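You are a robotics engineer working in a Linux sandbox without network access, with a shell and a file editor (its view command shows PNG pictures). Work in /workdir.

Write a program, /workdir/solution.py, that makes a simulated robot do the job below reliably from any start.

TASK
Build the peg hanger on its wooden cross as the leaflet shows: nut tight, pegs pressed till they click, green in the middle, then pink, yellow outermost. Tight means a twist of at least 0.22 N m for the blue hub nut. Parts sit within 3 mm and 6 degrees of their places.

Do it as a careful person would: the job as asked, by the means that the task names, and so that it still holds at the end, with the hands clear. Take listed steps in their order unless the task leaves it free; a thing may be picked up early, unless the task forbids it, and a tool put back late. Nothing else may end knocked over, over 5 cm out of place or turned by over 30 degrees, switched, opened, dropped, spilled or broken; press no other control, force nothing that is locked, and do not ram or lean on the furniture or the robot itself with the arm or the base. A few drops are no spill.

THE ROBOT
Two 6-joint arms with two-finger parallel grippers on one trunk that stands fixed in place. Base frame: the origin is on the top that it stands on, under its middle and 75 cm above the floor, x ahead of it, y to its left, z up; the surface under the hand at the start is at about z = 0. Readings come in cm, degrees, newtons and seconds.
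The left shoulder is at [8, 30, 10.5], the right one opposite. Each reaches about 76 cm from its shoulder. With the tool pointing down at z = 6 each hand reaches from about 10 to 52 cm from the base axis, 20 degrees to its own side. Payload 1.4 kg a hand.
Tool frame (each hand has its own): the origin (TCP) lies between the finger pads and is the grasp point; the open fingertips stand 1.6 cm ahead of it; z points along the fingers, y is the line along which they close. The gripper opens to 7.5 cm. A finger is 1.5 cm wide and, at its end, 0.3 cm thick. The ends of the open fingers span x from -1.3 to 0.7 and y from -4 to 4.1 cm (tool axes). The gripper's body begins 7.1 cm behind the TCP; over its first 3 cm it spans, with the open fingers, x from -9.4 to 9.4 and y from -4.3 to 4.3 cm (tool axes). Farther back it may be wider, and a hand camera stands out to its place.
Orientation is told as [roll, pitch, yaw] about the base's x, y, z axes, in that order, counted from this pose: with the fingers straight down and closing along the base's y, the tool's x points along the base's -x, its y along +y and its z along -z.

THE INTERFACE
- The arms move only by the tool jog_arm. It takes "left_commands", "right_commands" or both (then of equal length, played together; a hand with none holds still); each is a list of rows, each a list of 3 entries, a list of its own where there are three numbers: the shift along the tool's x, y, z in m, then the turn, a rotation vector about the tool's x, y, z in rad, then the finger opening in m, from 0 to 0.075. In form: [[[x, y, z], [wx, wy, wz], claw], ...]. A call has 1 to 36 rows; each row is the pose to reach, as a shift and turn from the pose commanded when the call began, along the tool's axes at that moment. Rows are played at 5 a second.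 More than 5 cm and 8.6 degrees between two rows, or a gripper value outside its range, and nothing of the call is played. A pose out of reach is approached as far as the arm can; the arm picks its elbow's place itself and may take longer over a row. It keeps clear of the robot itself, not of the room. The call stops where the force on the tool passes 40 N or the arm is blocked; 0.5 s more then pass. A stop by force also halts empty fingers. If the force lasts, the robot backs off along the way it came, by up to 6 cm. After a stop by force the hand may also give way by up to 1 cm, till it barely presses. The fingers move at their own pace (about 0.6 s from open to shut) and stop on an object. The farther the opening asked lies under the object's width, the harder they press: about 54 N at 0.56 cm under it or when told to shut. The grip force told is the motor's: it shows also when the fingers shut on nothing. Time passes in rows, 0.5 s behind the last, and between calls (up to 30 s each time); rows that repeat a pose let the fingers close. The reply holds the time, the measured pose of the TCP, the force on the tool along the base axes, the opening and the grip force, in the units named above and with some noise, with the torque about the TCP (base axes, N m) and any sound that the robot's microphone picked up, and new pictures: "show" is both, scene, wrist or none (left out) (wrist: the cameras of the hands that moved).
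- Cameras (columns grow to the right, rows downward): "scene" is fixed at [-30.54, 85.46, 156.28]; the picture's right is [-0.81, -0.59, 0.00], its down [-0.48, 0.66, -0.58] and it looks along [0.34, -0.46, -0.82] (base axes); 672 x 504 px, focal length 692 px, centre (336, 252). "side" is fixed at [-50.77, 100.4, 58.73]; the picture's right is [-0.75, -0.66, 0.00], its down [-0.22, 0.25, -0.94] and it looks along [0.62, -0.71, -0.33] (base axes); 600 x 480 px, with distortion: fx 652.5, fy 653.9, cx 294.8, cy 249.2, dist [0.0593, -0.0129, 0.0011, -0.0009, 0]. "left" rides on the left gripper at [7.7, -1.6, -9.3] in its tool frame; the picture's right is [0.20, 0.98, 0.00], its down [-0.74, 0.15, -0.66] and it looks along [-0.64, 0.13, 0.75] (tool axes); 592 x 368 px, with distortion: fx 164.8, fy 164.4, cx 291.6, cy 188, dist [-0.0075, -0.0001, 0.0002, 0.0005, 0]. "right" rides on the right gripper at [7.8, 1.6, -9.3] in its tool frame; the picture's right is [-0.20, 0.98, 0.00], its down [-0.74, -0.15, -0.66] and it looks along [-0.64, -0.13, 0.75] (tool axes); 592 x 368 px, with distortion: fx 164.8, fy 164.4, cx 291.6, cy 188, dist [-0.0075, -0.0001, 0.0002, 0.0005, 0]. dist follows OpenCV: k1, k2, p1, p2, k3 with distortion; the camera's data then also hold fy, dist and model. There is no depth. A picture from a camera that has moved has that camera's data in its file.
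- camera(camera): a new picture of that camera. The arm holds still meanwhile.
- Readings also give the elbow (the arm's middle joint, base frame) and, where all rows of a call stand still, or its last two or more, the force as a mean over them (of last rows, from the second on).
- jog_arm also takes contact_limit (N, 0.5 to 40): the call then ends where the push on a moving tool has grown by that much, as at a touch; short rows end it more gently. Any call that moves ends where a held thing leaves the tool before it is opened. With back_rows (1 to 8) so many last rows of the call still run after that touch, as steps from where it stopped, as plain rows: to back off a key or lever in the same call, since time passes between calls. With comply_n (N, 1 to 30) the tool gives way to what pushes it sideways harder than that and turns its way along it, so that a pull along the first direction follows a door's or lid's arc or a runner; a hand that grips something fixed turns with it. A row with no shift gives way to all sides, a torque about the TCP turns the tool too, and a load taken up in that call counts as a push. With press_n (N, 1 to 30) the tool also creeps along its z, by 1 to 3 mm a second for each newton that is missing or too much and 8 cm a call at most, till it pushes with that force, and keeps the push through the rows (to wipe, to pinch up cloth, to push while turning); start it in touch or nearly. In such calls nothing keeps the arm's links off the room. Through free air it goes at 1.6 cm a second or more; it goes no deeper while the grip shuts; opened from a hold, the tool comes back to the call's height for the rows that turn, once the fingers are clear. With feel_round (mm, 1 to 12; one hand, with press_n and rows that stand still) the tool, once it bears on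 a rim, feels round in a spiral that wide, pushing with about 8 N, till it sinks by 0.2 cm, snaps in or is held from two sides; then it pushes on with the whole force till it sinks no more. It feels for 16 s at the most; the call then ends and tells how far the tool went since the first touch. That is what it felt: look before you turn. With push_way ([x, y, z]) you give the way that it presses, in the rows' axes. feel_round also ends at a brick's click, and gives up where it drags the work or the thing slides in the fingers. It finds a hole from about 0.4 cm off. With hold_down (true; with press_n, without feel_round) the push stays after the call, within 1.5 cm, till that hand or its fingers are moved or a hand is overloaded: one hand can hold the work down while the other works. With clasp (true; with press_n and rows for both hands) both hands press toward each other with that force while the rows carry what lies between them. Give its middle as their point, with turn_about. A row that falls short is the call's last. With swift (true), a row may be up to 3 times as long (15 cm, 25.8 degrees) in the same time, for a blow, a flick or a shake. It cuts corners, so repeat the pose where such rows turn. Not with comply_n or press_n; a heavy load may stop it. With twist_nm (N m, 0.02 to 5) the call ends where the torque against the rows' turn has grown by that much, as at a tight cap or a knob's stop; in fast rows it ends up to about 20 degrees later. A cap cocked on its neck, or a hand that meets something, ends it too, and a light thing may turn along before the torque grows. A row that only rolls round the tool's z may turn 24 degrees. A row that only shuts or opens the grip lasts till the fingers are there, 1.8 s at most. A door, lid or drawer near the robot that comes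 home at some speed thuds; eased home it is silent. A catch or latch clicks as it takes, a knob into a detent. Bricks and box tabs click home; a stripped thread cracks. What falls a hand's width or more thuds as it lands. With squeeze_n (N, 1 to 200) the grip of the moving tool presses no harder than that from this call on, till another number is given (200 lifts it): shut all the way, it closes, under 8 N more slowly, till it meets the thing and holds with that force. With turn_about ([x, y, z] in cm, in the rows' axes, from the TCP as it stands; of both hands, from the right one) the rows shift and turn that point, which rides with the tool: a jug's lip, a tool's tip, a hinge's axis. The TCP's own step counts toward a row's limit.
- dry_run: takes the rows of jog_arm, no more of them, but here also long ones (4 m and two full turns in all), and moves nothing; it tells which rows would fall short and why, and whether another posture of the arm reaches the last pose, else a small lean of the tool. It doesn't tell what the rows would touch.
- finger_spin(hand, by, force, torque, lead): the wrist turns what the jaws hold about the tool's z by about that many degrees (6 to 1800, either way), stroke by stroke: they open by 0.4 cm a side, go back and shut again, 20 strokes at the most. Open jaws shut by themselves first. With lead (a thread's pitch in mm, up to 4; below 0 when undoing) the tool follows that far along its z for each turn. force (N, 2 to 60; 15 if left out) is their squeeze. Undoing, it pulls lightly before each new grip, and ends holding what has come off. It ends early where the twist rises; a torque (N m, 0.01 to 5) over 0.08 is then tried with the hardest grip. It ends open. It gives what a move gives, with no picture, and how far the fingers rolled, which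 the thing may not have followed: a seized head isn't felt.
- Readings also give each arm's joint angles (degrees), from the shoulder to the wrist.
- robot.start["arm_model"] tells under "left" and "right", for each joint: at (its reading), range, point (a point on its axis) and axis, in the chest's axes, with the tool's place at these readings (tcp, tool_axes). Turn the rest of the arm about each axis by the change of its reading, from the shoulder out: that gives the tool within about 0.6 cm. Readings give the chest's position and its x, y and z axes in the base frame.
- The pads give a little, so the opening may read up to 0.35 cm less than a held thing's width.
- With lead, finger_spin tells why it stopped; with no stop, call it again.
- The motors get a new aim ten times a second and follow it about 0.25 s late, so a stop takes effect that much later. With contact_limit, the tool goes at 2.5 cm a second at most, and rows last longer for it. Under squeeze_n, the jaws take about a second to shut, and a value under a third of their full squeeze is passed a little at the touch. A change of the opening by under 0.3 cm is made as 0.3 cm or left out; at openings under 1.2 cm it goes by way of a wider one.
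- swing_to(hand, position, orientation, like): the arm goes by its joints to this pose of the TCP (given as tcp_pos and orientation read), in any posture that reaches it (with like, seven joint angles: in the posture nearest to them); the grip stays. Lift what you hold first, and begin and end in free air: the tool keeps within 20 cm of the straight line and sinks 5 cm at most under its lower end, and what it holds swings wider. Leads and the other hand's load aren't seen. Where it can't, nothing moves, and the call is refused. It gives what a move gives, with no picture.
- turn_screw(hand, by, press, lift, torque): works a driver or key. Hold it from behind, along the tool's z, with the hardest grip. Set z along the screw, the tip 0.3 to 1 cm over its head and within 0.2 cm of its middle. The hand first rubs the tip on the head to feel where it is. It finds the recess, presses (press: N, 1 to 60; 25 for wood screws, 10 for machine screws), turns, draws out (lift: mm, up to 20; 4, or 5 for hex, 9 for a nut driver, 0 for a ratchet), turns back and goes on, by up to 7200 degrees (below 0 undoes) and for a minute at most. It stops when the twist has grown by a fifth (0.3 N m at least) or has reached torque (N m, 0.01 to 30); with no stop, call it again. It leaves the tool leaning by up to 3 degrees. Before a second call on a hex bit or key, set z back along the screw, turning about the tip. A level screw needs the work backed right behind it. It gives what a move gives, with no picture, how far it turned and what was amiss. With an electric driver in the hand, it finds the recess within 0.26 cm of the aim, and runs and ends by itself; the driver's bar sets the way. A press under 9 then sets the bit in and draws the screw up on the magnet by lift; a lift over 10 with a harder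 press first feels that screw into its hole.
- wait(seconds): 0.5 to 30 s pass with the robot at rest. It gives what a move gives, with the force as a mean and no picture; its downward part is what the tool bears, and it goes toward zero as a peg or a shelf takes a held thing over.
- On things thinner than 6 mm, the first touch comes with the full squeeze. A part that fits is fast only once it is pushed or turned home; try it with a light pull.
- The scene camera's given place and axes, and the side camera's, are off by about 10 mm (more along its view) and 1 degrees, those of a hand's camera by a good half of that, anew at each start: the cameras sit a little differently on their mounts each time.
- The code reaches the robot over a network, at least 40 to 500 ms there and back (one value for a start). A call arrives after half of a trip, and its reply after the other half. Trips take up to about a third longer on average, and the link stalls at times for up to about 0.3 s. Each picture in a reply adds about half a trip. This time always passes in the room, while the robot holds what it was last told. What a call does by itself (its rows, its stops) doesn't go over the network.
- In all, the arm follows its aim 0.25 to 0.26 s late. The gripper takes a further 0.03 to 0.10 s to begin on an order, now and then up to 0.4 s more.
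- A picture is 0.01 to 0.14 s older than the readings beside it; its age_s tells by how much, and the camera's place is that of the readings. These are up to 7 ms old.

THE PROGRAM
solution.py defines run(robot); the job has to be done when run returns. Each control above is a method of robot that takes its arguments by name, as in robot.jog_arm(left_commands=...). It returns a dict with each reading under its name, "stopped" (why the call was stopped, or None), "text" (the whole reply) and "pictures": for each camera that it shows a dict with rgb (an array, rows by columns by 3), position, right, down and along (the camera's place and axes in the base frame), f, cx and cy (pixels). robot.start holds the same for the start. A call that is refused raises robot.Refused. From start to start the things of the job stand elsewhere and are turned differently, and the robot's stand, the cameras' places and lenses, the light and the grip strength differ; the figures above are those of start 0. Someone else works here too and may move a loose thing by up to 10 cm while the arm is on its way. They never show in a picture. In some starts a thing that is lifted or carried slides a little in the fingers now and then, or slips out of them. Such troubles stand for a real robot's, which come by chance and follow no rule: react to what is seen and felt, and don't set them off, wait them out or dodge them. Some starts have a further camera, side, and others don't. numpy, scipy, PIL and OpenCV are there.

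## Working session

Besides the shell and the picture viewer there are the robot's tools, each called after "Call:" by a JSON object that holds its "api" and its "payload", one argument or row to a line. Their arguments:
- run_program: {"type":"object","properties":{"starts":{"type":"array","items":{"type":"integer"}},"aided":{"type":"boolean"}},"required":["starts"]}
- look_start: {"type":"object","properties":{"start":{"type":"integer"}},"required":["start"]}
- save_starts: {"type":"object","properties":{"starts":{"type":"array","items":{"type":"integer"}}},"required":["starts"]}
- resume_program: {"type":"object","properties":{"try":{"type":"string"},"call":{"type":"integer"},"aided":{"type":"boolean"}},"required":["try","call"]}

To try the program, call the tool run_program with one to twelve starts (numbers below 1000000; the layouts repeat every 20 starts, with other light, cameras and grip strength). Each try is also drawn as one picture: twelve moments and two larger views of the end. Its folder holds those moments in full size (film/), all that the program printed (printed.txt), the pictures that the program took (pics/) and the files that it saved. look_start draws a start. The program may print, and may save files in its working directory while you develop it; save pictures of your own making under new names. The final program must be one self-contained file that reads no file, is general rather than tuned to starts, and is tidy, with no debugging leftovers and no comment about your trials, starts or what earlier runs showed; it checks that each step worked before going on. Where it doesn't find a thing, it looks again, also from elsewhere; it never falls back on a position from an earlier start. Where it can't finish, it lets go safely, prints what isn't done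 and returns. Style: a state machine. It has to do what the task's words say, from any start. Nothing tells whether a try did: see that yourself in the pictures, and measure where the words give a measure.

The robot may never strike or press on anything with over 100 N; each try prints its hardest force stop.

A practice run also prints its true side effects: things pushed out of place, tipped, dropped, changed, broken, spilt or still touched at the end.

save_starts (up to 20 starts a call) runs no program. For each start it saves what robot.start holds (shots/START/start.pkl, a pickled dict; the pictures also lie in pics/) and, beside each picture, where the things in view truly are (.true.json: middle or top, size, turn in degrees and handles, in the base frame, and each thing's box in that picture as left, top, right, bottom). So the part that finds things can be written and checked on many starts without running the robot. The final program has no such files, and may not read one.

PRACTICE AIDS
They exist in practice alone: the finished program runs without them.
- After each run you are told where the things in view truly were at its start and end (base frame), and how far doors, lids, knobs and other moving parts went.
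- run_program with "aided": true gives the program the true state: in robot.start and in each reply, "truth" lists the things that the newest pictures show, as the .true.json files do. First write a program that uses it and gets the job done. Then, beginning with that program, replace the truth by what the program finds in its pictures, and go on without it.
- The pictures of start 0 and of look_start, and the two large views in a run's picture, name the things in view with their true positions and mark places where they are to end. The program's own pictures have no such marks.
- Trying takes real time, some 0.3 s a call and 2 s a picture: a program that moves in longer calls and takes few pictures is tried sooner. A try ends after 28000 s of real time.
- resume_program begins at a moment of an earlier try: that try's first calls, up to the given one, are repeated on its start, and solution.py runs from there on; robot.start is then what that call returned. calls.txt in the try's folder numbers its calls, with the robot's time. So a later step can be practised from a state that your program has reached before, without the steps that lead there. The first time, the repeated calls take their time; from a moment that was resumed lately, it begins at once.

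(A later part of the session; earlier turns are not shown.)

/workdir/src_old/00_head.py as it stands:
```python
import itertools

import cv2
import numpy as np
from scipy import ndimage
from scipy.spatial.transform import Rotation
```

View /workdir/v/a.png

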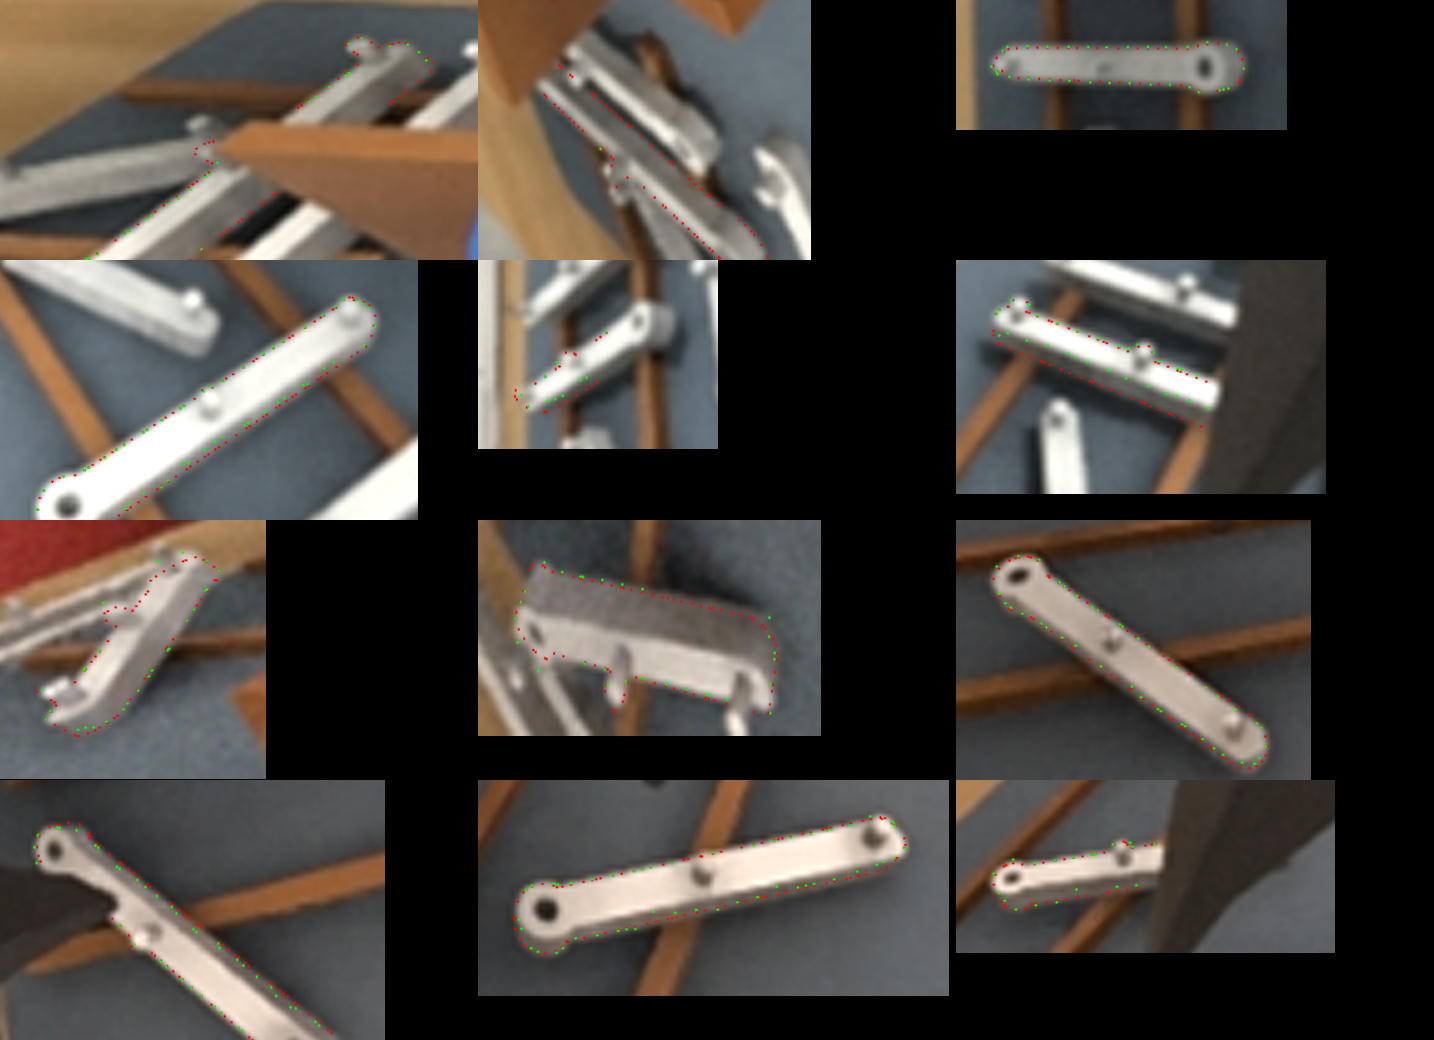

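```bash
cd /workdir; wc -l src/*.py dev/*.py; ls runs; df -h /workdir | tail -1; cat src/00_head.py src/10_geom.py
```

```text
    14 src/00_head.py
   191 src/10_geom.py
    71 src/15_models.py
   122 src/20_kin.py
   141 src/25_kinds.py
   203 src/30_vision.py
   190 src/35_find.py
   311 src/40_hand.py
   130 src/45_cell.py
   100 src/50_plan.py
   425 src/60_build.py
     6 dev/build.py
    72 dev/cal.py
    69 dev/cal2.py
    64 dev/dv.py
    16 dev/e1.py
    22 dev/e2.py
    15 dev/e3.py
    59 dev/e4.py
   101 dev/e5.py
     5 dev/ed.py
    15 dev/f1.py
    17 dev/kin.py
    23 dev/lg.py
    99 dev/log.py
    77 dev/mock.py
    62 dev/par.py
    27 dev/par2.py
     2 dev/s1.py
     7 dev/t1.py
    22 dev/t10.py
    17 dev/t11.py
    13 dev/t12.py
    21 dev/t13.py
    12 dev/t2.py
    24 dev/t3.py
    19 dev/t4.py
    17 dev/t5.py
    35 dev/t6.py
    19 dev/t7.py
    24 dev/t8.py
    17 dev/t9.py
    21 dev/x0.py
    30 dev/x1.py
    89 dev/xlib.py
  3036 total
002_start0
003_start0
004_start0
005_start0
006_start0
007_start0
008_start0
008_start7
008_start9
009_start1
009_start13
009_start15
009_start2
009_start3
009_start4
009_start5
009_start6
010_start0
010_start12
010_start13
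010_start4
010_start6
010_start7
/dev/vda        252G  3.4G   78G   5% /
"""Builds the peg hanger on its wooden cross.

Both hand cameras locate themselves by the board in every picture; the parts are found by
their colours and measured by their outlines. One hand works while the other one watches.
"""
import enum
import functools
import itertools
from dataclasses import dataclass

import cv2
import numpy as np
from scipy import ndimage, optimize
from scipy.spatial.transform import Rotation
# ---------------------------------------------------------------------------
# Poses (4 x 4 matrices, centimetres)
# ---------------------------------------------------------------------------
EX, EY, EZ = np.eye(3)
TOOL_DOWN = np.diag([-1.0, 1.0, -1.0])


def unit(v):
    return v / np.linalg.norm(v, axis=-1, keepdims=True)


def batches(rows, size):
    return (rows[k:k + size] for k in range(0, len(rows), size))


def rot(axis, degrees):
    return Rotation.from_rotvec(unit(np.asarray(axis, float)) * np.radians(degrees)).as_matrix()


def pose(position=(0, 0, 0), turn=None):
    out = np.eye(4)
    out[:3, 3] = position
    if turn is not None:
        out[:3, :3] = turn
    return out


def inverse(a):
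    return pose(-a[:3, :3].T @ a[:3, 3], a[:3, :3].T)


def apply(a, points):
    return np.asarray(points, float) @ a[:3, :3].T + a[:3, 3]


def from_twist(x):
    return pose(x[:3], Rotation.from_rotvec(x[3:]).as_matrix())


def to_twist(a):
    return np.r_[a[:3, 3], Rotation.from_matrix(a[:3, :3]).as_rotvec()]


def turned(a, point, axis, degrees):
    """A pose turned about an axis through a point, both in the outer frame."""
    return pose(point, rot(axis, degrees)) @ pose(-np.asarray(point, float)) @ a


def shifted(a, shift):
    """One pose, or a stack of them, moved along the outer frame's axes."""
    return pose(shift) @ a


def gap(a, b):
    """Distance (cm) and angle (degrees) between two poses."""
    x = to_twist(inverse(a) @ b)
    return np.linalg.norm(x[:3]), np.degrees(np.linalg.norm(x[3:]))


def angle(u, v):
    return np.degrees(np.arccos(np.clip(unit(u) @ unit(v), -1, 1)))


def heading(v):
    return np.degrees(np.arctan2(v[1], v[0]))


def wrap(degrees):
    return (degrees + 180) % 360 - 180


def spread(cm, degrees):
    """Information matrix of a pose that is known this well along and about its own axes."""
    return np.diag(1 / np.r_[np.ones(3) * cm, np.ones(3) * np.radians(degrees)] ** 2)


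# ---------------------------------------------------------------------------
# Shapes: unions of convex solids
# ---------------------------------------------------------------------------
TABLE, MAT, WOOD, BLUE, WHITE, PINK, YELLOW, GREEN, DARK, OTHER = range(10)


def loft(lower, upper, colour, traced=True):
    """Convex solid between two polygons; only traced solids lend their outline to a fit."""
    return np.asarray(lower, float), np.asarray(upper, float), colour, traced


def prism(outline, z0, z1, colour, traced=True):
    outline = np.asarray(outline, float)
    one = np.ones((len(outline), 1))
    return loft(np.hstack([outline, z0 * one]), np.hstack([outline, z1 * one]), colour, traced)


def box(x0, x1, y0, y1, z0, z1, colour, traced=True):
    return prism([(x0, y0), (x1, y0), (x1, y1), (x0, y1)], z0, z1, colour, traced)


def arc(x, y, radius, start=0, sweep=360, n=12):
    a = np.radians(start + np.linspace(0, sweep, n, endpoint=sweep < 360))
    return np.c_[x + radius * np.cos(a), y + radius * np.sin(a)]


def rounded(x0, x1, y0, y1, r):
    return np.vstack([arc(x1 - r, y1 - r, r, 0, 90, 4), arc(x0 + r, y1 - r, r, 90, 90, 4),
                      arc(x0 + r, y0 + r, r, 180, 90, 4), arc(x1 - r, y0 + r, r, 270, 90, 4)])


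def cylinder(radius, z0, z1, colour, x=0, n=12, traced=True):
    return prism(arc(x, 0, radius, n=n), z0, z1, colour, traced)


def moved(solid, a):
    return (apply(a, solid[0]), apply(a, solid[1])) + solid[2:]


class Shape:
    """Convex solids as planes (for rays) and as points along their edges."""

    def __init__(self, solids, spacing=0.2):
        corners, normals, offsets, first, edges = [], [], [], [], []
        for index, (lower, upper, _, traced) in enumerate(solids):
            n, v, f = len(lower), len(corners), len(normals)
            middle = (lower.mean(0) + upper.mean(0)) / 2
            faces = np.concatenate([[lower[[0, n // 3, 2 * n // 3]], upper[[0, n // 3, 2 * n // 3]]],
                                    np.stack([lower, np.roll(lower, -1, 0), upper], 1)])
            outward = unit(np.cross(faces[:, 1] - faces[:, 0], faces[:, 2] - faces[:, 0]))
            outward *= np.sign((outward * (faces[:, 0] - middle)).sum(1))[:, None]
            normals += list(outward)
            offsets += list((outward * faces[:, 0]).sum(1))
            corners += list(lower) + list(upper)
            first.append(f)
            for k in range(n if traced else 0):
                j, side = (k + 1) % n, f + 2 + k
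                edges += [(v + k, v + j, f, side, index), (v + n + k, v + n + j, f + 1, side, index),
                          (v + j, v + n + j, side, f + 2 + j, index)]
        self.corners, self.normals, self.offsets = np.array(corners), np.array(normals), np.array(offsets)
        self.first = np.array(first)
        self.colours = np.array([s[2] for s in solids])
        self.middle = (self.corners.min(0) + self.corners.max(0)) / 2
        self.radius = np.linalg.norm(self.corners - self.middle, axis=1).max()
        edges = np.array(edges, int).reshape(-1, 5)
        span = self.corners[edges[:, 1]] - self.corners[edges[:, 0]]
        counts = np.maximum(1, np.round(np.linalg.norm(span, axis=1) / spacing)).astype(int)
        self.edges = np.repeat(edges, counts, axis=0)
        self.share = np.concatenate([(np.arange(c) + 0.5) / c for c in counts] or [np.zeros(0)])
        span = np.repeat(span, counts, axis=0)
        self.points = self.corners[self.edges[:, 0]] + self.share[:, None] * span
        self.tangents = unit(span)

    def cast(self, origin, rays):
        """Distance along each unit ray to the first solid (inf for a miss), and that solid."""
        distance, solid = np.full(len(rays), np.inf), np.zeros(len(rays), int)
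        to_middle = self.middle - origin
        along = rays @ to_middle
        near = np.flatnonzero(to_middle @ to_middle - np.maximum(along, 0) ** 2 < self.radius ** 2)
        for some in batches(near, 3000):
            slope = (rays[some] @ self.normals.T).astype(np.float32)
            slope[slope == 0] = 1e-9
            t = (self.offsets - self.normals @ origin).astype(np.float32) / slope
            enter = np.maximum.reduceat(np.where(slope < 0, t, -np.inf), self.first, axis=1)
            leave = np.minimum.reduceat(np.where(slope > 0, t, np.inf), self.first, axis=1)
            enter[(enter >= leave) | (enter <= 0)] = np.inf
            distance[some], solid[some] = enter.min(1), enter.argmin(1)
        return distance, solid


def block(x0, x1, y0, y1, z0, z1, place=np.eye(4), corner=0):
    """A box to keep clear of: pose, half sizes and the radius of its upright corners."""
    middle = (x0 + x1) / 2, (y0 + y1) / 2, (z0 + z1) / 2
    return place @ pose(middle), (x1 - middle[0], y1 - middle[1], z1 - middle[2], corner)


def drum(radius, z0, z1, x=0):
    return block(x - radius, x + radius, -radius, radius, z0, z1, corner=radius)


class Obstacles:
    def __init__(self, blocks):
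        back = np.array([inverse(place) for place, _ in blocks], np.float32)
        sizes = np.array([size for _, size in blocks], np.float32).T
        self.axes, self.shifts = back[:, :3, :3].transpose(1, 2, 0), back[:, :3, 3].T[:, None]
        self.corners = sizes[3]
        self.cores = (sizes[:3] - np.outer((1, 1, 0), self.corners)).astype(np.float32)[:, None]

    def distance(self, points):
        """Distance of each point from the nearest block; 0 inside one."""
        flat, out = points.reshape(-1, 3).astype(np.float32), []
        for some in batches(flat, 1000):
            x, y, z = np.maximum(np.abs(some @ self.axes + self.shifts) - self.cores, 0)
            out.append((np.maximum(np.sqrt(x * x + y * y) - self.corners, 0) ** 2 + z * z).min(1))
        return np.sqrt(np.concatenate(out)).reshape(points.shape[:-1])
```

```bash
cd /workdir; cat src/15_models.py src/20_kin.py
```

```text
# ---------------------------------------------------------------------------
# The kit and its surroundings. The board's frame is the program's world:
# origin on the table under the hub, x toward the leaflet, z up.
# ---------------------------------------------------------------------------
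MAT_TOP, HUB_TOP, BOLT_TOP, PIN_RADIUS, STUD = 0.8, 8.3, 10.6, 2.4, 0.9
BAR_WIDTH, BAR_TOP, ARM_STUDS = 1.2, 1.1, {PINK: 4.4, YELLOW: 9.4}
NUT_WIDTH, FLANGE_WIDTH, NUT_TOP, PITCH = 3.4, 5.8, 2.1, 0.2
PEG_THICKNESS, PEG_HEAD_WIDTH = 1.3, 1.55
QUARTERS = [pose(turn=rot(EZ, 90 * k)) for k in range(4)]
ON_EDGE = pose(turn=rot(EX, 90))

RACKS = [(x - 0.87, x + 0.87, -32.97, -17.03, MAT_TOP, 1.38) for x in (-7.5, -0.5, 6.5)]
RAILS = [(x - 0.36, x + 0.36, 16.04, 33.47, MAT_TOP, 1.7) for x in (0, 7)]
FIN, POST = (4.7, 12.77, -0.47, 0.47, MAT_TOP, 8.27), (3.2, 4.67, -1.16, 1.16, MAT_TOP, 7.8)
LUGS = [(3.5, 4.4, y, y + 0.3, HUB_TOP, 8.9) for y in (-1.05, 0.75)]
BOARD = Shape([prism(rounded(-13.09, 13.09, -35.6, 35.6, 1.0), 0.76, 0.77, MAT)]
              + [moved(box(*size, WOOD), q) for q in QUARTERS for size in (FIN, POST)]
              + [box(*size, WOOD) for size in RACKS + RAILS], 0.3)
ROOM = Shape([box(-28, 38, -58, 48, -1, 0, TABLE, False), box(8, 38, -68.5, -37.2, 0, 11, OTHER, False),
              loft([(17, -24.7, 0), (36, -24.7, 0), (36, 17.7, 0), (17, 17.7, 0)],
                   [(34, -24.7, 29), (36, -24.7, 29), (36, 17.7, 29), (34, 17.7, 29)], OTHER, False)])
GROUND = [block(-60, 60, -90, 90, -5, 0), block(-13.5, 13.5, -36, 36, -1, MAT_TOP)]
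FURNITURE = ([block(38, 60, -90, 90, 0, 90), block(8, 38, -68.5, -37.2, 0, 11), drum(4.7, 0, HUB_TOP),
              block(0, 15, -24.7, 17.7, 0, 33.6, pose((17, 0, 0), rot(EY, 30.4)))]
             + [block(*size, q) for q in QUARTERS for size in [FIN] + LUGS]
             + [block(*size) for size in RACKS + RAILS])

# An arm's frame lies under its eye, x along the bar; nut and peg stand on their origins.
HUB = Shape([cylinder(4.6, 7.93, 8.31, BLUE, n=36), cylinder(0.65, HUB_TOP, 10.58, BLUE, n=8)]
            + [moved(box(*size, BLUE, False), q) for q in QUARTERS for size in LUGS], 0.2)
ARM = Shape([cylinder(0.78, 0.04, 1.13, WHITE, n=16),
             prism(np.vstack([[(0, 0.58), (0, -0.58)], arc(9.75, 0, 0.58, -90, 180, 7)]), 0.04, 1.08, WHITE)]
            + [cylinder(0.29, 1.08, 1.97, WHITE, x, 8) for x in ARM_STUDS.values()], 0.12)
NUT = Shape([cylinder(2.9, 0.04, 0.34, BLUE, n=28), cylinder(1.66, 0.34, 2.05, BLUE, n=20),
             cylinder(0.28, 2.05, 2.99, BLUE, n=8)], 0.15)
PEG_OUTLINES = [[(-0.34, 6.21), (-0.77, 4.82), (-0.63, 3.62), (0.63, 3.62), (0.77, 4.82), (0.34, 6.21)]] + [
    [(side * 0.63, 3.62), (side * 1.08, 1.34), (side * 0.85, 1.31), (0, 3.62)] for side in (1, -1)]
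PEGS = {c: Shape([cylinder(0.6, 0.01, 1.27, c), box(-0.12, 0.12, -0.3, 0.3, 1.27, 3.3, c, False)]
                 + [moved(prism(outline, -0.63, 0.63, c), ON_EDGE) for outline in PEG_OUTLINES], 0.12)
        for c in (GREEN, PINK, YELLOW)}

# Cross-sections of a finger in the tool's frame: z, x from and to, y from and to beyond the pad.
FINGER = np.array([(1.6, -0.48, 0.7, 0, 0.2), (0.7, -1.38, 0.7, 0, 0.4), (-0.5, -2.31, 0.7, 0.02, 0.54),
                   (-3.0, -4.59, 0.75, 0.19, 1.45), (-5.0, -6.19, 0.8, 0.28, 2.27),
                   (-6.1, -7.0, 0.8, 0.35, 2.35)])
LINKS = [Shape([box(*size, OTHER, False)]) for size in (
    (-6, 6, -6, 6, -11, 4), (-4, 4, -5, 5, -4, 30), (-10, 4, -4.5, 4.5, -4, 28), (-4, 4, -4.5, 4.5, -4, 11))]


@functools.lru_cache(32)
def gripper_shape(width):
    solids = [box(-9, 0.8, -5.2, 5.2, -20, -5.9, DARK, False)]
    for side in (1, -1):
        rings = [[(x, side * (width / 2 + y), z) for x, y in ((x0, y0), (x1, y0), (x1, y1), (x0, y1))]
                 for z, x0, x1, y0, y1 in FINGER]
        solids += [loft(rings[k], rings[k + 1], DARK, k < 4) for k in range(5)]
    return Shape(solids, 0.1)


@functools.lru_cache(32)
def gripper_balls(width):
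    """Balls (x, y, z, radius in the tool's frame) that cover fingers, body and wrist."""
    balls = []
    for z in (1.5, 0.9, 0.2, -0.6, -1.5, -2.5, -3.7, -5.0):
        x0, x1, y0, y1 = (np.interp(-z, -FINGER[:, 0], FINGER[:, k]) for k in range(1, 5))
        r = (y1 - y0) / 2
        for x in np.linspace(x0 + r, x1 - r, 2 + int((x1 - x0) / (0.7 + 2 * r))):
            balls += [(x, side * (width / 2 + y0 + r), z, r) for side in (1, -1)]
    reach = max(3.4, width / 2 + 1.2)
    balls += [(x, y, -7.6, 1.9) for x in np.linspace(-7.8, -0.7, 4) for y in np.linspace(-reach, reach, 4)]
    return np.array(balls + [(-CRANK, 0, z, 3.8) for z in (-11.0, -14.0, -17.0)])
# ---------------------------------------------------------------------------
# Kinematics of one arm, in the frame of its shoulder's swing axis
# ---------------------------------------------------------------------------
SHOULDER_OFFSET, UPPER_ARM, FOREARM, FOREARM_OFFSET = 2.0, 26.4, 24.5, 6.0
WRIST, HAND, CRANK = 7.39, 16.64, 4.41
JOINT_AXES = np.array([EZ, EY, EY, EY, -EX, EZ])
JOINT_SKEWS = [np.pad(np.cross(np.eye(3), axis), (0, 1)) for axis in JOINT_AXES]
JOINT_OFFSETS = np.array([(0, 0, 0), (SHOULDER_OFFSET, 0, 0), (0, 0, UPPER_ARM),
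                          (-FOREARM_OFFSET, 0, FOREARM), (0, 0, WRIST), (0, 0, 0)])
JOINT_LOW = np.array([-140, -80, 14, -86, -80, -115])
JOINT_HIGH = np.array([140, 110, 160, 87, 80, 115])
JOINT_STIFFNESS = np.array([80, 80, 80, 10, 10, 10])  # N m per radian


def joints_for(tools):
    """Joint angles (degrees) of one tool pose or of a stack of them; NaN where out of reach."""
    x, z = tools[..., :3, 0], tools[..., :3, 2]
    wrist = tools[..., :3, 3] - HAND * z - CRANK * x
    swing = np.arctan2(wrist[..., 1], wrist[..., 0])
    out = np.stack([np.cos(swing), np.sin(swing), 0 * swing], -1)
    pitch = np.arctan2((z * out).sum(-1), z[..., 2]) % (2 * np.pi)
    r = np.hypot(wrist[..., 0], wrist[..., 1]) - SHOULDER_OFFSET - WRIST * np.sin(pitch)
    h = wrist[..., 2] - WRIST * np.cos(pitch)
    fore = np.hypot(FOREARM, FOREARM_OFFSET)
    cosine = (r * r + h * h - UPPER_ARM ** 2 - fore ** 2) / (2 * UPPER_ARM * fore)
    bend = np.where(np.abs(cosine) < 1, np.arccos(np.clip(cosine, -1, 1)), np.nan)
    shoulder = np.arctan2(r, h) - np.arctan2(fore * np.sin(bend), UPPER_ARM + fore * np.cos(bend))
    elbow = bend + np.arctan2(FOREARM_OFFSET, FOREARM)
    sideways = np.arcsin(np.clip((z * np.cross(EZ, out)).sum(-1), -1, 1))
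    zero = np.cos(pitch)[..., None] * out - np.sin(pitch)[..., None] * EZ
    roll = np.arctan2((x * np.cross(z, zero)).sum(-1), (x * zero).sum(-1))
    return np.degrees(np.stack([swing, shoulder, elbow, pitch - shoulder - elbow, sideways, roll], -1))


def leeway(joints):
    """Degrees that the tightest joint has left; negative where a pose is out of reach."""
    return np.nan_to_num(np.minimum(joints - JOINT_LOW, JOINT_HIGH - joints).min(-1), nan=-99)


def chain(joints):
    """Frames of the six joints and of the tool, for one set of angles or for a stack."""
    frame, frames = np.eye(4), []
    for k in range(6):
        a, skew = np.radians(joints[..., k, None, None]), JOINT_SKEWS[k]
        frame = frame @ (pose(JOINT_OFFSETS[k]) + np.sin(a) * skew + (1 - np.cos(a)) * (skew @ skew))
        frames.append(frame)
    return frames + [frame @ pose((CRANK, 0, HAND))]


def flex(joints, point):
    """Degrees by which the joints have to be told farther, per newton, to push straight down.

    `point`, in the tool's frame, is where the push acts.
    """
    frames = chain(joints)
    at = frames[6][..., :3, :3] @ point + frames[6][..., :3, 3]
    levers = [(np.cross(EZ, at - f[..., :3, 3]) * (f[..., :3, :3] @ axis)).sum(-1) for f, axis in zip(frames, JOINT_AXES)]
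    return np.degrees(np.stack(levers, -1) / 100 / JOINT_STIFFNESS)


def gravity_torques(joints):
    """About what each joint bears of the arm's own weight (N m)."""
    frames = chain(joints)
    at = np.stack([f[..., :3, 3] for f in frames], -2)
    weights = [(1, 0.12, (at[..., 1, :] + at[..., 2, :]) / 2), (2, 0.10, (at[..., 2, :] + at[..., 3, :]) / 2),
               (3, 0.085, at[..., 4, :]), (5, 0.07, at[..., 5, :] + 7 * frames[5][..., :3, 2])]
    return np.stack([sum(w * (np.cross(EZ, p - at[..., k, :]) * (frames[k][..., :3, :3] @ JOINT_AXES[k])).sum(-1)
                         for link, w, p in weights if link >= k) for k in range(6)], -1)


class Calibration:
    """Kalman filter for where the tool truly is, in the board's frame, at given joint readings.

    Its state: six joint offsets, six joint compliances, and small poses of base and tool.
    """
    DOUBT = np.r_[[1.5, 1.5, 1.5, 2.0, 2.5, 2.0], [0.0, 0.2, 0.3, 1.0, 3.0, 0.0],
                  [3.0, 3.0, 0.2], np.radians([0.7, 0.9, 3.0]), [0.15] * 3, np.radians([0.4] * 3)]
    PLAY = np.r_[[0.07] * 3, np.radians([0.15, 0.15, 0.25])]

    def __init__(self, base, joints):
        """The readings are taken to be right within millimetres in position, but not in angle."""
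        self.origin = base
        self.state, self.doubt = np.zeros(24), np.diag(self.DOUBT ** 2)
        slope = self._slope(joints)[:3]
        slope[:, 12:18] = 0
        gain = self.doubt @ slope.T @ np.linalg.inv(slope @ self.doubt @ slope.T + np.eye(3) * 0.5 ** 2)
        self.doubt = self.doubt - gain @ slope @ self.doubt

    def base(self, state=None):
        return self.origin @ from_twist((self.state if state is None else state)[12:18])

    def frames(self, joints, state=None):
        x = self.state if state is None else state
        frames = [self.base(x) @ f for f in chain(joints + x[:6] + x[6:12] * gravity_torques(joints))]
        return frames[:6] + [frames[6] @ from_twist(x[18:])]

    def tool(self, joints, state=None):
        return self.frames(joints, state)[6]

    def joints(self, tools):
        """The joint readings at which the tool has these true poses."""
        joints = free = joints_for(inverse(self.base()) @ tools @ inverse(from_twist(self.state[18:]))) - self.state[:6]
        for _ in range(2):
            joints = free - self.state[6:12] * gravity_torques(np.nan_to_num(joints))
        return joints

    def _slope(self, joints):
        back = inverse(self.tool(joints))
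        return np.array([to_twist(back @ self.tool(joints, self.state + d)) for d in np.eye(24) * 1e-4]).T * 1e4

    def info(self, joints):
        """How well the tool's pose is known at these readings, about its own axes."""
        slope = self._slope(joints)
        return np.linalg.inv(slope @ self.doubt @ slope.T + np.diag(self.PLAY ** 2))

    def learn(self, joints, seen, info):
        """Take in a fit of the tool's pose that had this filter's own forecast as its prior."""
        forecast = self.info(joints)
        gain = self.doubt @ self._slope(joints).T @ forecast
        self.state = self.state + gain @ to_twist(inverse(self.tool(joints)) @ seen)
        self.doubt = (self.doubt - gain @ (np.linalg.inv(forecast) - np.linalg.inv(info)) @ gain.T
                      + np.diag((0.004 * self.DOUBT) ** 2))
```

```bash
cd /workdir; cat src/25_kinds.py src/30_vision.py
```

```text
# ---------------------------------------------------------------------------
# Kinds of parts: how they look, how they can be held, and where they belong
# ---------------------------------------------------------------------------
DEEP, SHALLOW, TIPS = (-0.4, 0, 0.4), (-0.05, 0, 1.15), (0.1, 0, 1.45)


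def pinch(point, yaw, tilt, pad):
    """Tool pose, tilted about its closing axis, that has its own point `pad` at `point`."""
    return pose(point, rot(EZ, yaw) @ rot(EY, tilt) @ TOOL_DOWN) @ pose(-np.array(pad, float))


@dataclass(eq=False)
class Kind:
    """What the program knows of one kind of part. Everything is given in the part's frame."""
    name: str
    colour: int
    shape: Shape
    hull: list          # blocks that cover it
    balls: list = ()    # the same as balls, for when it is carried
    core: list = ()     # points that show its colour from every side
    rests: list = ()    # turns in which it tends to lie, the upright one first
    likes: list = ()    # moves after which it covers much the same pixels
    topples: list = ()  # (cost, turn) in which it may be let go on the mat to come upright
    pinches: list = ()  # (cost, point, turn of the closing axis from y, pad, width, good for seating)
    yaws: list = (0,)   # turns about its z after which it is the same
    entry: float = STUD  # how far above its seat it meets the pin, bolt or stud
    force: float = 0    # with which it is pressed home (N)

    def middle(self):
        return np.mean(self.core, 0)

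    def ups(self):
        """The directions that may point up when it lies at rest."""
        return np.array([rot(EZ, yaw) @ rest[2] for rest in self.rests for yaw in self.yaws])

    def grasps(self):
        """Costs, tool poses, widths and fitness for seating of all grasps with room for the fingers."""
        found, hull = [], Obstacles(self.hull)
        for cost, point, axis, pad, width, proper in self.pinches:
            tools = np.array([pose(point, axis) @ pinch((0, 0, 0), yaw, tilt, pad)
                              for yaw in (0, 180) for tilt in range(-180, 180, 4)])
            balls = gripper_balls(width + 0.2)
            centres = balls[:, :3] @ tools[:, :3, :3].transpose(0, 2, 1) + tools[:, None, :3, 3]
            tools = tools[(hull.distance(centres) > balls[:, 3] + 0.08).all(1)]
            found += [(cost, tool, width, proper) for yaw in self.yaws if yaw < 180
                      for tool in pose(turn=rot(EZ, yaw)) @ tools]
        return [np.array(column) for column in zip(*found)]


HUB_KIND = Kind('hub', BLUE, HUB, [drum(0.7, HUB_TOP, BOLT_TOP)])
ARM_KIND = Kind(
    'white arm', WHITE, ARM,
    hull=[drum(0.8, 0, BAR_TOP), block(0, 10.35, -0.6, 0.6, 0, BAR_TOP)]
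    + [drum(0.3, BAR_TOP, BAR_TOP + STUD, x) for x in ARM_STUDS.values()],
    balls=[(x, 0, 0.8, 0.9) for x in np.linspace(0, 9.7, 9)],
    core=[(x, 0, 0.55) for x in np.linspace(0.6, 10, 14)] + [(-0.55, 0, 0.55), (0, 0.5, 0.55), (0, -0.5, 0.55)],
    rests=[rot(EX, roll) for roll in (0, 90, -90, 140, -140)],
    likes=[turned(turned(pose(), (0, 0, 0.55), EX, roll), (4.75, 0, 0), EZ, yaw)
           for yaw in (0, 180) for roll in (0, 90, -90, 180)],
    topples=[(cost, rot(EX, side * roll)) for side in (1, -1)
             for cost, roll in ((0, 0), (2, 20), (3, 30), (4, 36), (30, 110), (30, 124))],
    pinches=[(abs(x - 3.4) / 2 + extra, (x, 0, 0.6), np.eye(3), pad, BAR_WIDTH, True)
             for x in (3.4, 4.6, 6.0, 7.4) for extra, pad in ((0, SHALLOW), (0.8, TIPS))]
    + [(abs(x - 6.4) / 4 + extra, (x, 0, BAR_TOP / 2), rot(EX, 90), pad, BAR_TOP, False)
       for x in (2.4, 6.4, 7.2) for extra, pad in ((1, SHALLOW), (1.8, TIPS))],
    force=8)
NUT_KIND = Kind(
    'blue nut', BLUE, NUT,
    hull=[drum(2.9, 0, 0.35), drum(1.7, 0.35, NUT_TOP), drum(0.3, NUT_TOP, NUT_TOP + STUD)],
    balls=[(x, y, 0.3, 0.6) for x, y in arc(0, 0, 2.4)] + [(0, 0, 1.5, 1.8)],
    core=[(x, y, z) for r, z, n in ((2.6, 0.17, 14), (1.4, 1.8, 8)) for x, y in arc(0, 0, r, n=n)],
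    rests=[rot(EX, tilt) for tilt in (0, 125, 146)],
    likes=[turned(pose(), (0, 0, 0.6), EX, roll) for roll in (0, 180)],
    topples=[(0, np.eye(3))] + [(tilt / 10, rot((x, y, 0), tilt)) for tilt in (25, 40, 55) for x, y in arc(0, 0, 1)],
    pinches=[(0, (0, 0, 1.25), np.eye(3), SHALLOW, NUT_WIDTH, True),
             (0.8, (0, 0, 1.45), np.eye(3), SHALLOW, NUT_WIDTH, True),
             (2, (0, 0, 0.17), np.eye(3), SHALLOW, FLANGE_WIDTH, False)],
    yaws=range(0, 360, 20), entry=0.1, force=3)
PEG_KINDS = {colour: Kind(
    name, colour, PEGS[colour],
    hull=[drum(0.6, 0, 1.3)] + [block(-x, x, -0.65, 0.65, z0, z1) for x, z0, z1 in (
        (1.08, 1.3, 2.3), (0.9, 2.3, 3), (0.77, 3, 5.4), (0.6, 5.4, 6.2))],
    balls=[(0, 0, z, 0.9) for z in np.linspace(0.7, 5.5, 6)],
    core=[(0, 0, z) for z in (0.3, 0.9, 3.3, 3.9, 5.4, 5.9)]
    + [(side * x, 0, z) for side in (1, -1) for x, z in ((0.85, 1.7), (0.55, 2.6), (0.55, 4.7))],
    rests=[np.eye(3), rot(EX, 90), rot(EY, 95)],
    likes=[turned(pose(turn=rot(EZ, yaw)), (0, 0, 3.1), EY, flip) for yaw in (0, 45, 90, 135) for flip in (0, 180)],
    topples=[(0, np.eye(3))],
    pinches=[(abs(z - 3.8) / 2 + extra, (0, 0, z), np.eye(3), pad, PEG_THICKNESS, True)
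             for z in (3.8, 4.5, 5.2, 5.7) for extra, pad in ((0, DEEP), (1.5, SHALLOW), (2.5, TIPS))]
    + [(extra, (0, 0, z), rot(EZ, 90), pad, PEG_HEAD_WIDTH, False)
       for z in (4.2, 4.8) for extra, pad in ((2, SHALLOW), (2.5, TIPS))],
    yaws=(0, 180), force=22) for colour, name in ((GREEN, 'green peg'), (PINK, 'pink peg'), (YELLOW, 'yellow peg'))}


@dataclass(eq=False)
class Part:
    kind: Kind
    place: np.ndarray


@dataclass(eq=False)
class Seat:
    """Where a part belongs, as a pose on the part that sits on the parent seat."""
    kind: Kind
    parent: 'Seat'
    local: np.ndarray
    part: Part = None
    failures: int = 0

    def place(self):
        return self.parent.part.place @ self.local


def leaflet(hub):
    """The seats in the leaflet's order: arms, nut, green peg, pink pegs, yellow pegs."""
    arms = [Seat(ARM_KIND, hub, QUARTERS[k] @ pose((PIN_RADIUS, 0, HUB_TOP))) for k in (0, 1, 3, 2)]
    nut = Seat(NUT_KIND, hub, pose((0, 0, BOLT_TOP - NUT_KIND.entry)))
    green = Seat(PEG_KINDS[GREEN], nut, pose((0, 0, NUT_TOP), rot(EZ, 90)))
    return arms + [nut, green] + [Seat(PEG_KINDS[colour], arm, pose((ARM_STUDS[colour], 0, BAR_TOP)))
                                  for colour in (PINK, YELLOW) for arm in arms]


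def nearest_alike(kind, place, known):
    """`place` with that one of the part's like yaws which is nearest to a known pose."""
    return min((place @ pose(turn=rot(EZ, yaw)) for yaw in kind.yaws), key=lambda like: gap(like, known)[1])


def sits(place, seat):
    """Whether a part at this pose is down on its seat."""
    off = inverse(seat.place()) @ nearest_alike(seat.kind, place, seat.place())
    turn = angle(off[:3, 2], EZ) if seat.kind is NUT_KIND else gap(off, pose())[1]
    return np.linalg.norm(off[:3, 3]) < 0.3 and turn < 6 and angle(off[:3, 2], EZ) < (2.5 if seat.kind is ARM_KIND else 6)


def headroom(part, tool):
    """How far the tool has to rise for its finger tips to be above a part."""
    return apply(part.place, part.kind.shape.corners)[:, 2].max() - apply(tool, [(0.7, 0, 1.6), (-0.5, 0, 1.6)])[:, 2].min()
# ---------------------------------------------------------------------------
# Vision: outlines of known shapes are matched to colour edges
# ---------------------------------------------------------------------------
# Per colour: mean and deviation of log(R/G), log(B/G) and log brightness.
COLOUR_MEAN = np.array([
    [0.23, -0.39, 4.72], [-0.06, 0.03, 4.38], [0.41, -0.46, 4.18], [-0.62, 0.50, 4.40],
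    [0.04, -0.07, 5.00], [0.73, 0.21, 4.50], [0.26, -1.55, 4.45], [-0.72, -0.72, 4.05],
    [0.08, -0.10, 3.80]])
COLOUR_DEV = np.array([
    [0.05, 0.07, 0.30], [0.05, 0.05, 0.30], [0.08, 0.14, 0.50], [0.22, 0.12, 0.45],
    [0.04, 0.05, 0.38], [0.18, 0.14, 0.40], [0.08, 0.42, 0.40], [0.22, 0.22, 0.35],
    [0.06, 0.07, 0.33]])


def tint(rgb):
    log = np.log(rgb + 6.0)
    return np.stack([log[..., 0] - log[..., 1], log[..., 2] - log[..., 1],
                     np.log(rgb.mean(-1) + 6.0)], -1)


def sample(image, pixels):
    flat = pixels.reshape(-1, pixels.shape[-2], 2).astype(np.float32)
    out = cv2.remap(image, flat[..., 0], flat[..., 1], cv2.INTER_LINEAR, borderMode=cv2.BORDER_REPLICATE)
    return out.reshape(pixels.shape[:-1] + image.shape[2:])


def trace(bodies, origin, rays):
    """Distance, colour and index of the body, a (shape, pose), that each ray meets first."""
    depth = np.full(len(rays), np.inf)
    colour, owner = np.full(len(rays), OTHER), np.full(len(rays), -1)
    for index, (shape, place) in enumerate(bodies):
        distance, solid = shape.cast(apply(inverse(place), origin), rays @ place[:3, :3])
        nearer = distance < depth
        depth[nearer], colour[nearer], owner[nearer] = distance[nearer], shape.colours[solid[nearer]], index
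    return depth, colour, owner


class Picture:
    """An undistorted picture. `pose` is the camera's, in whatever frame the bodies are given."""

    def __init__(self, data, balance=None):
        self.focal = np.array([data['f'], data.get('fy', data['f'])])
        self.centre = np.array([data['cx'], data['cy']])
        rgb = np.asarray(data['rgb'], np.float32)
        self.size = np.array(rgb.shape[1::-1])
        if data.get('dist') is not None:
            k = np.array([[self.focal[0], 0, self.centre[0]], [0, self.focal[1], self.centre[1]], [0, 0, 1]])
            maps = cv2.initUndistortRectifyMap(k, np.asarray(data['dist'], float), None, k,
                                               rgb.shape[1::-1], cv2.CV_32FC1)
            rgb = cv2.remap(rgb, *maps, cv2.INTER_CUBIC, borderMode=cv2.BORDER_REPLICATE).clip(0, 255)
        self.rgb = rgb
        axes = np.array([data['right'], data['down'], data['along']]).T
        self.told = pose(data['position'], Rotation.from_matrix(axes).as_matrix())
        self.pose, self.located, self.hands = self.told, False, []
        self.balance = np.zeros(3) if balance is None else balance

    def project(self, seen):
        """Pixels of points that are given in the camera's frame."""
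        return seen[..., :2] / np.maximum(seen[..., 2:], 1e-3) * self.focal + self.centre

    def pixels(self, points):
        return self.project(apply(inverse(self.pose), points))

    def rays(self, pixels):
        flat = (pixels - self.centre) / self.focal
        return unit(np.concatenate([flat, np.ones_like(flat[..., :1])], -1)) @ self.pose[:3, :3].T

    def inside(self, pixels, margin=0):
        return ((pixels >= margin) & (pixels <= self.size - 1 - margin)).all(-1)

    def on_level(self, pixels, height):
        """Where the rays through these pixels meet a level plane."""
        rays, origin = self.rays(pixels), self.pose[:3, 3]
        return origin + rays * ((height - origin[2]) / np.minimum(rays[..., 2:], -1e-3))

    def chances(self, rgb):
        """Chance of each colour class (the last: none of them) for these RGB values."""
        z = (tint(rgb)[..., None, :] - self.balance - COLOUR_MEAN) / COLOUR_DEV
        like = (1 + (z * z).sum(-1) / 8) ** -5.5 / COLOUR_DEV.prod(1) ** 0.5
        like = np.concatenate([like, np.full_like(like[..., :1], 0.02)], -1)
        return like / like.sum(-1, keepdims=True)

    def chance_map(self, step=1):
        """The same for every `step`-th pixel of the slightly smoothed picture."""
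        rgb = cv2.GaussianBlur(self.rgb, None, 0.4 + 0.3 * step)[::step, ::step]
        return np.concatenate([self.chances(rows).astype(np.float32) for rows in np.array_split(rgb, 16)])

    def render(self, bodies, pixels):
        return trace(bodies, self.pose[:3, 3], self.rays(pixels))

    def marks(self, bodies, step):
        """A grid of pixels with the point, colour and body that the model shows at each."""
        pixels = np.stack(np.meshgrid(*(np.arange(step / 2, n, step) for n in self.size)), -1).reshape(-1, 2)
        depth, colour, owner = self.render(bodies, pixels)
        hit = owner >= 0
        return pixels[hit], self.pose[:3, 3] + self.rays(pixels[hit]) * depth[hit, None], colour[hit], owner[hit]

    def rebalance(self, bodies):
        """Take the colour cast and exposure from where mat and table should show."""
        pixels, _, colour, _ = self.marks(bodies, 12)
        off = tint(sample(self.rgb, pixels)) - COLOUR_MEAN[np.minimum(colour, DARK)]
        casts = [np.median(off[colour == c], 0) for c in (MAT, TABLE) if (colour == c).sum() > 25]
        if casts:
            self.balance = np.clip(np.mean(casts, 0), (-0.15, -0.2, -0.6), (0.15, 0.2, 0.6))

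    def outline(self, bodies, index, spacing):
        """Visible outline of one body: edge point numbers, pixels, outward normals, both colours."""
        shape, place = bodies[index]
        to_camera = inverse(self.pose) @ place
        facing = shape.normals @ inverse(to_camera)[:3, 3] > shape.offsets
        ids = np.flatnonzero(facing[shape.edges[:, 2]] != facing[shape.edges[:, 3]])
        seen = apply(to_camera, shape.points[ids])
        pixels = self.project(seen)
        keep = np.flatnonzero((seen[:, 2] > 1.5) & self.inside(pixels, 4))
        cells = np.c_[pixels[keep] // spacing, shape.edges[ids[keep], 4]].astype(int) @ [1, 1000, 1000000]
        keep = keep[np.unique(cells, return_index=True)[1]]
        ids, seen, pixels = ids[keep], seen[keep], pixels[keep]
        along = self.project(seen + 0.01 * shape.tangents[ids] @ to_camera[:3, :3].T) - pixels
        normals = unit(np.c_[along[:, 1], -along[:, 0]] + 1e-12)
        behind = np.where(facing[shape.edges[ids, 2]], shape.edges[ids, 3], shape.edges[ids, 2])
        front = shape.edges[ids, 2] + shape.edges[ids, 3] - behind
        outward = (shape.normals[front] + shape.normals[behind]) @ to_camera[:3, :3].T
        grazing = unit(np.cross(seen, shape.tangents[ids] @ to_camera[:3, :3].T))
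        grazing *= np.sign((grazing * outward).sum(1))[:, None]
        normals *= np.sign(((self.project(seen + 0.01 * grazing) - pixels) * normals).sum(1))[:, None]
        probes = pixels[:, None] + np.array([-2.0, -0.4, 0.4, 2.2])[:, None] * normals[:, None]
        depth, colour, owner = (a.reshape(-1, 4) for a in self.render(bodies, probes.reshape(-1, 2)))
        range_ = np.linalg.norm(seen, axis=1)
        own = shape.colours[shape.edges[ids, 4]]
        keep = ((owner[:, 1] == index) & (colour[:, 0] == own) & (colour[:, 1] == own)
                & (colour[:, 2] != own) & (colour[:, 3] == colour[:, 2]) & (depth[:, 2] > range_ - 0.6)
                & (depth[:, 1] > range_ - 2.0) & ((own != WHITE) | (colour[:, 2] != OTHER)))
        return ids[keep], pixels[keep], normals[keep], own[keep], colour[keep, 2]

    def match(self, bodies, index, reach, spacing=4):
        """Seek each outline point's edge within `reach` pixels. Weight 0 marks a miss."""
        ids, pixels, normals, inner, outer = self.outline(bodies, index, spacing)
        count = len(ids)
        if not count:
            return ids, pixels, normals, np.zeros(0)
        half = int(np.ceil(reach * 2))
        steps = np.arange(-half - 5, half + 6) / 2
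        line = pixels[:, None] + steps[:, None] * normals[:, None]
        side = normals[:, None, ::-1] * [1, -1]
        rgb = sum(sample(self.rgb, line + k * side) for k in (-1, 0, 1)) / 3
        rgb = ndimage.uniform_filter1d(rgb, 3, axis=1, mode='nearest'), rgb
        chance, rows = self.chances(rgb[0]), np.arange(count)
        is_inner = chance[rows, :, inner]
        is_outer = np.where((outer == OTHER)[:, None], 1 - is_inner, chance[rows, :, outer])
        before, after = slice(1, -9), slice(9, -1)
        score = (np.maximum(is_inner[:, before] - is_inner[:, after], 0)
                 * (0.25 + 0.75 * np.maximum(is_outer[:, after] - is_outer[:, before], 0)))
        jump = np.linalg.norm(rgb[0][:, 7:-3] - rgb[0][:, 3:-7], axis=2)
        best = (score * np.sqrt(jump) * (1 - 0.4 * (steps[5:-5] / max(reach, 3)) ** 2)).argmax(1)
        window = rgb[1][rows[:, None], best[:, None] + np.arange(11)]
        contrast = np.linalg.norm(window[:, :2].mean(1) - window[:, -2:].mean(1), axis=1)
        light = (window + 12) ** 1.4
        a, b = light[:, :2].mean(1, keepdims=True), light[:, -2:].mean(1, keepdims=True)
        cover = ((light[:, 2:9] - b) * (a - b)).sum(2) / (((a - b) ** 2).sum(2) + 1)
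        offset = steps[5 + best] + 0.5 * cover.clip(-0.15, 1.15).sum(1) - 1.75
        weight = np.where(score[rows, best] > 0.12, np.minimum(score[rows, best] * 2, 1), 0)
        return ids, pixels + offset[:, None] * normals, normals, weight * np.minimum(contrast / 20, 1)


class Fit:
    """Pose of a rigid group of bodies that best explains the pictures.

    views: (picture, the other bodies in it). The prior is `place`, known as well as `info`
    says about the axes of `frame`. The first `traced` bodies of the group are matched.
    """

    def __init__(self, views, group, place, info, frame=None, reaches=(8, 4, 2.5), traced=1,
                 spacing=3, start=None):
        frame = place if frame is None else frame
        rest = inverse(frame) @ place
        x = np.zeros(6) if start is None else to_twist(inverse(frame) @ start @ inverse(rest))
        for reach in reaches:
            now, found = frame @ from_twist(x) @ rest, []
            for picture, others in views:
                bodies = [(shape, now @ local) for shape, local in group] + others
                parts = [picture.match(bodies, k, reach, spacing) for k in range(traced)]
                points = np.vstack([apply(rest @ group[k][1], group[k][0].points[part[0]])
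                                    for k, part in enumerate(parts)])
                found.append((picture, points, *(np.concatenate([p[j] for p in parts]) for j in (1, 2, 3))))
            for scale in np.geomspace(max(reach / 2, 0.7), max(reach / 8, 0.45), 5):
                miss, slope, weight = (np.concatenate(a) for a in zip(*(self._misses(frame, x, *f) for f in found)))
                trust = weight / (1 + (miss / scale) ** 2) ** 1.5 / max(scale, 0.8) ** 2
                self.info = info + slope.T @ (slope * trust[:, None])
                x = x - np.linalg.solve(self.info, slope.T @ (trust * miss) + info @ x)
        self.place, self.twist = frame @ from_twist(x) @ rest, x
        self.hits = int(((weight > 0.1) & (np.abs(miss) < 1.0)).sum())
        self.count, self.support = len(miss), self.hits / max(len(miss), 1)
        self.score = ((weight > 0.1) * np.exp(-(miss / 0.5) ** 2) - 0.3).sum()
        self.surprise = np.sqrt(x @ info @ x)

    @staticmethod
    def _misses(frame, x, picture, points, pixels, normals, weight):
        to_camera = inverse(picture.pose) @ frame
        turned = points @ from_twist(x)[:3, :3].T
        seen = apply(to_camera, turned + x[:3])
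        scaled = normals * picture.focal / seen[:, 2:]
        pull = np.c_[scaled, -(scaled * seen[:, :2]).sum(1) / seen[:, 2]] @ to_camera[:3, :3]
        return ((picture.project(seen) - pixels) * normals).sum(1), np.hstack([pull, np.cross(turned, pull)]), weight
```

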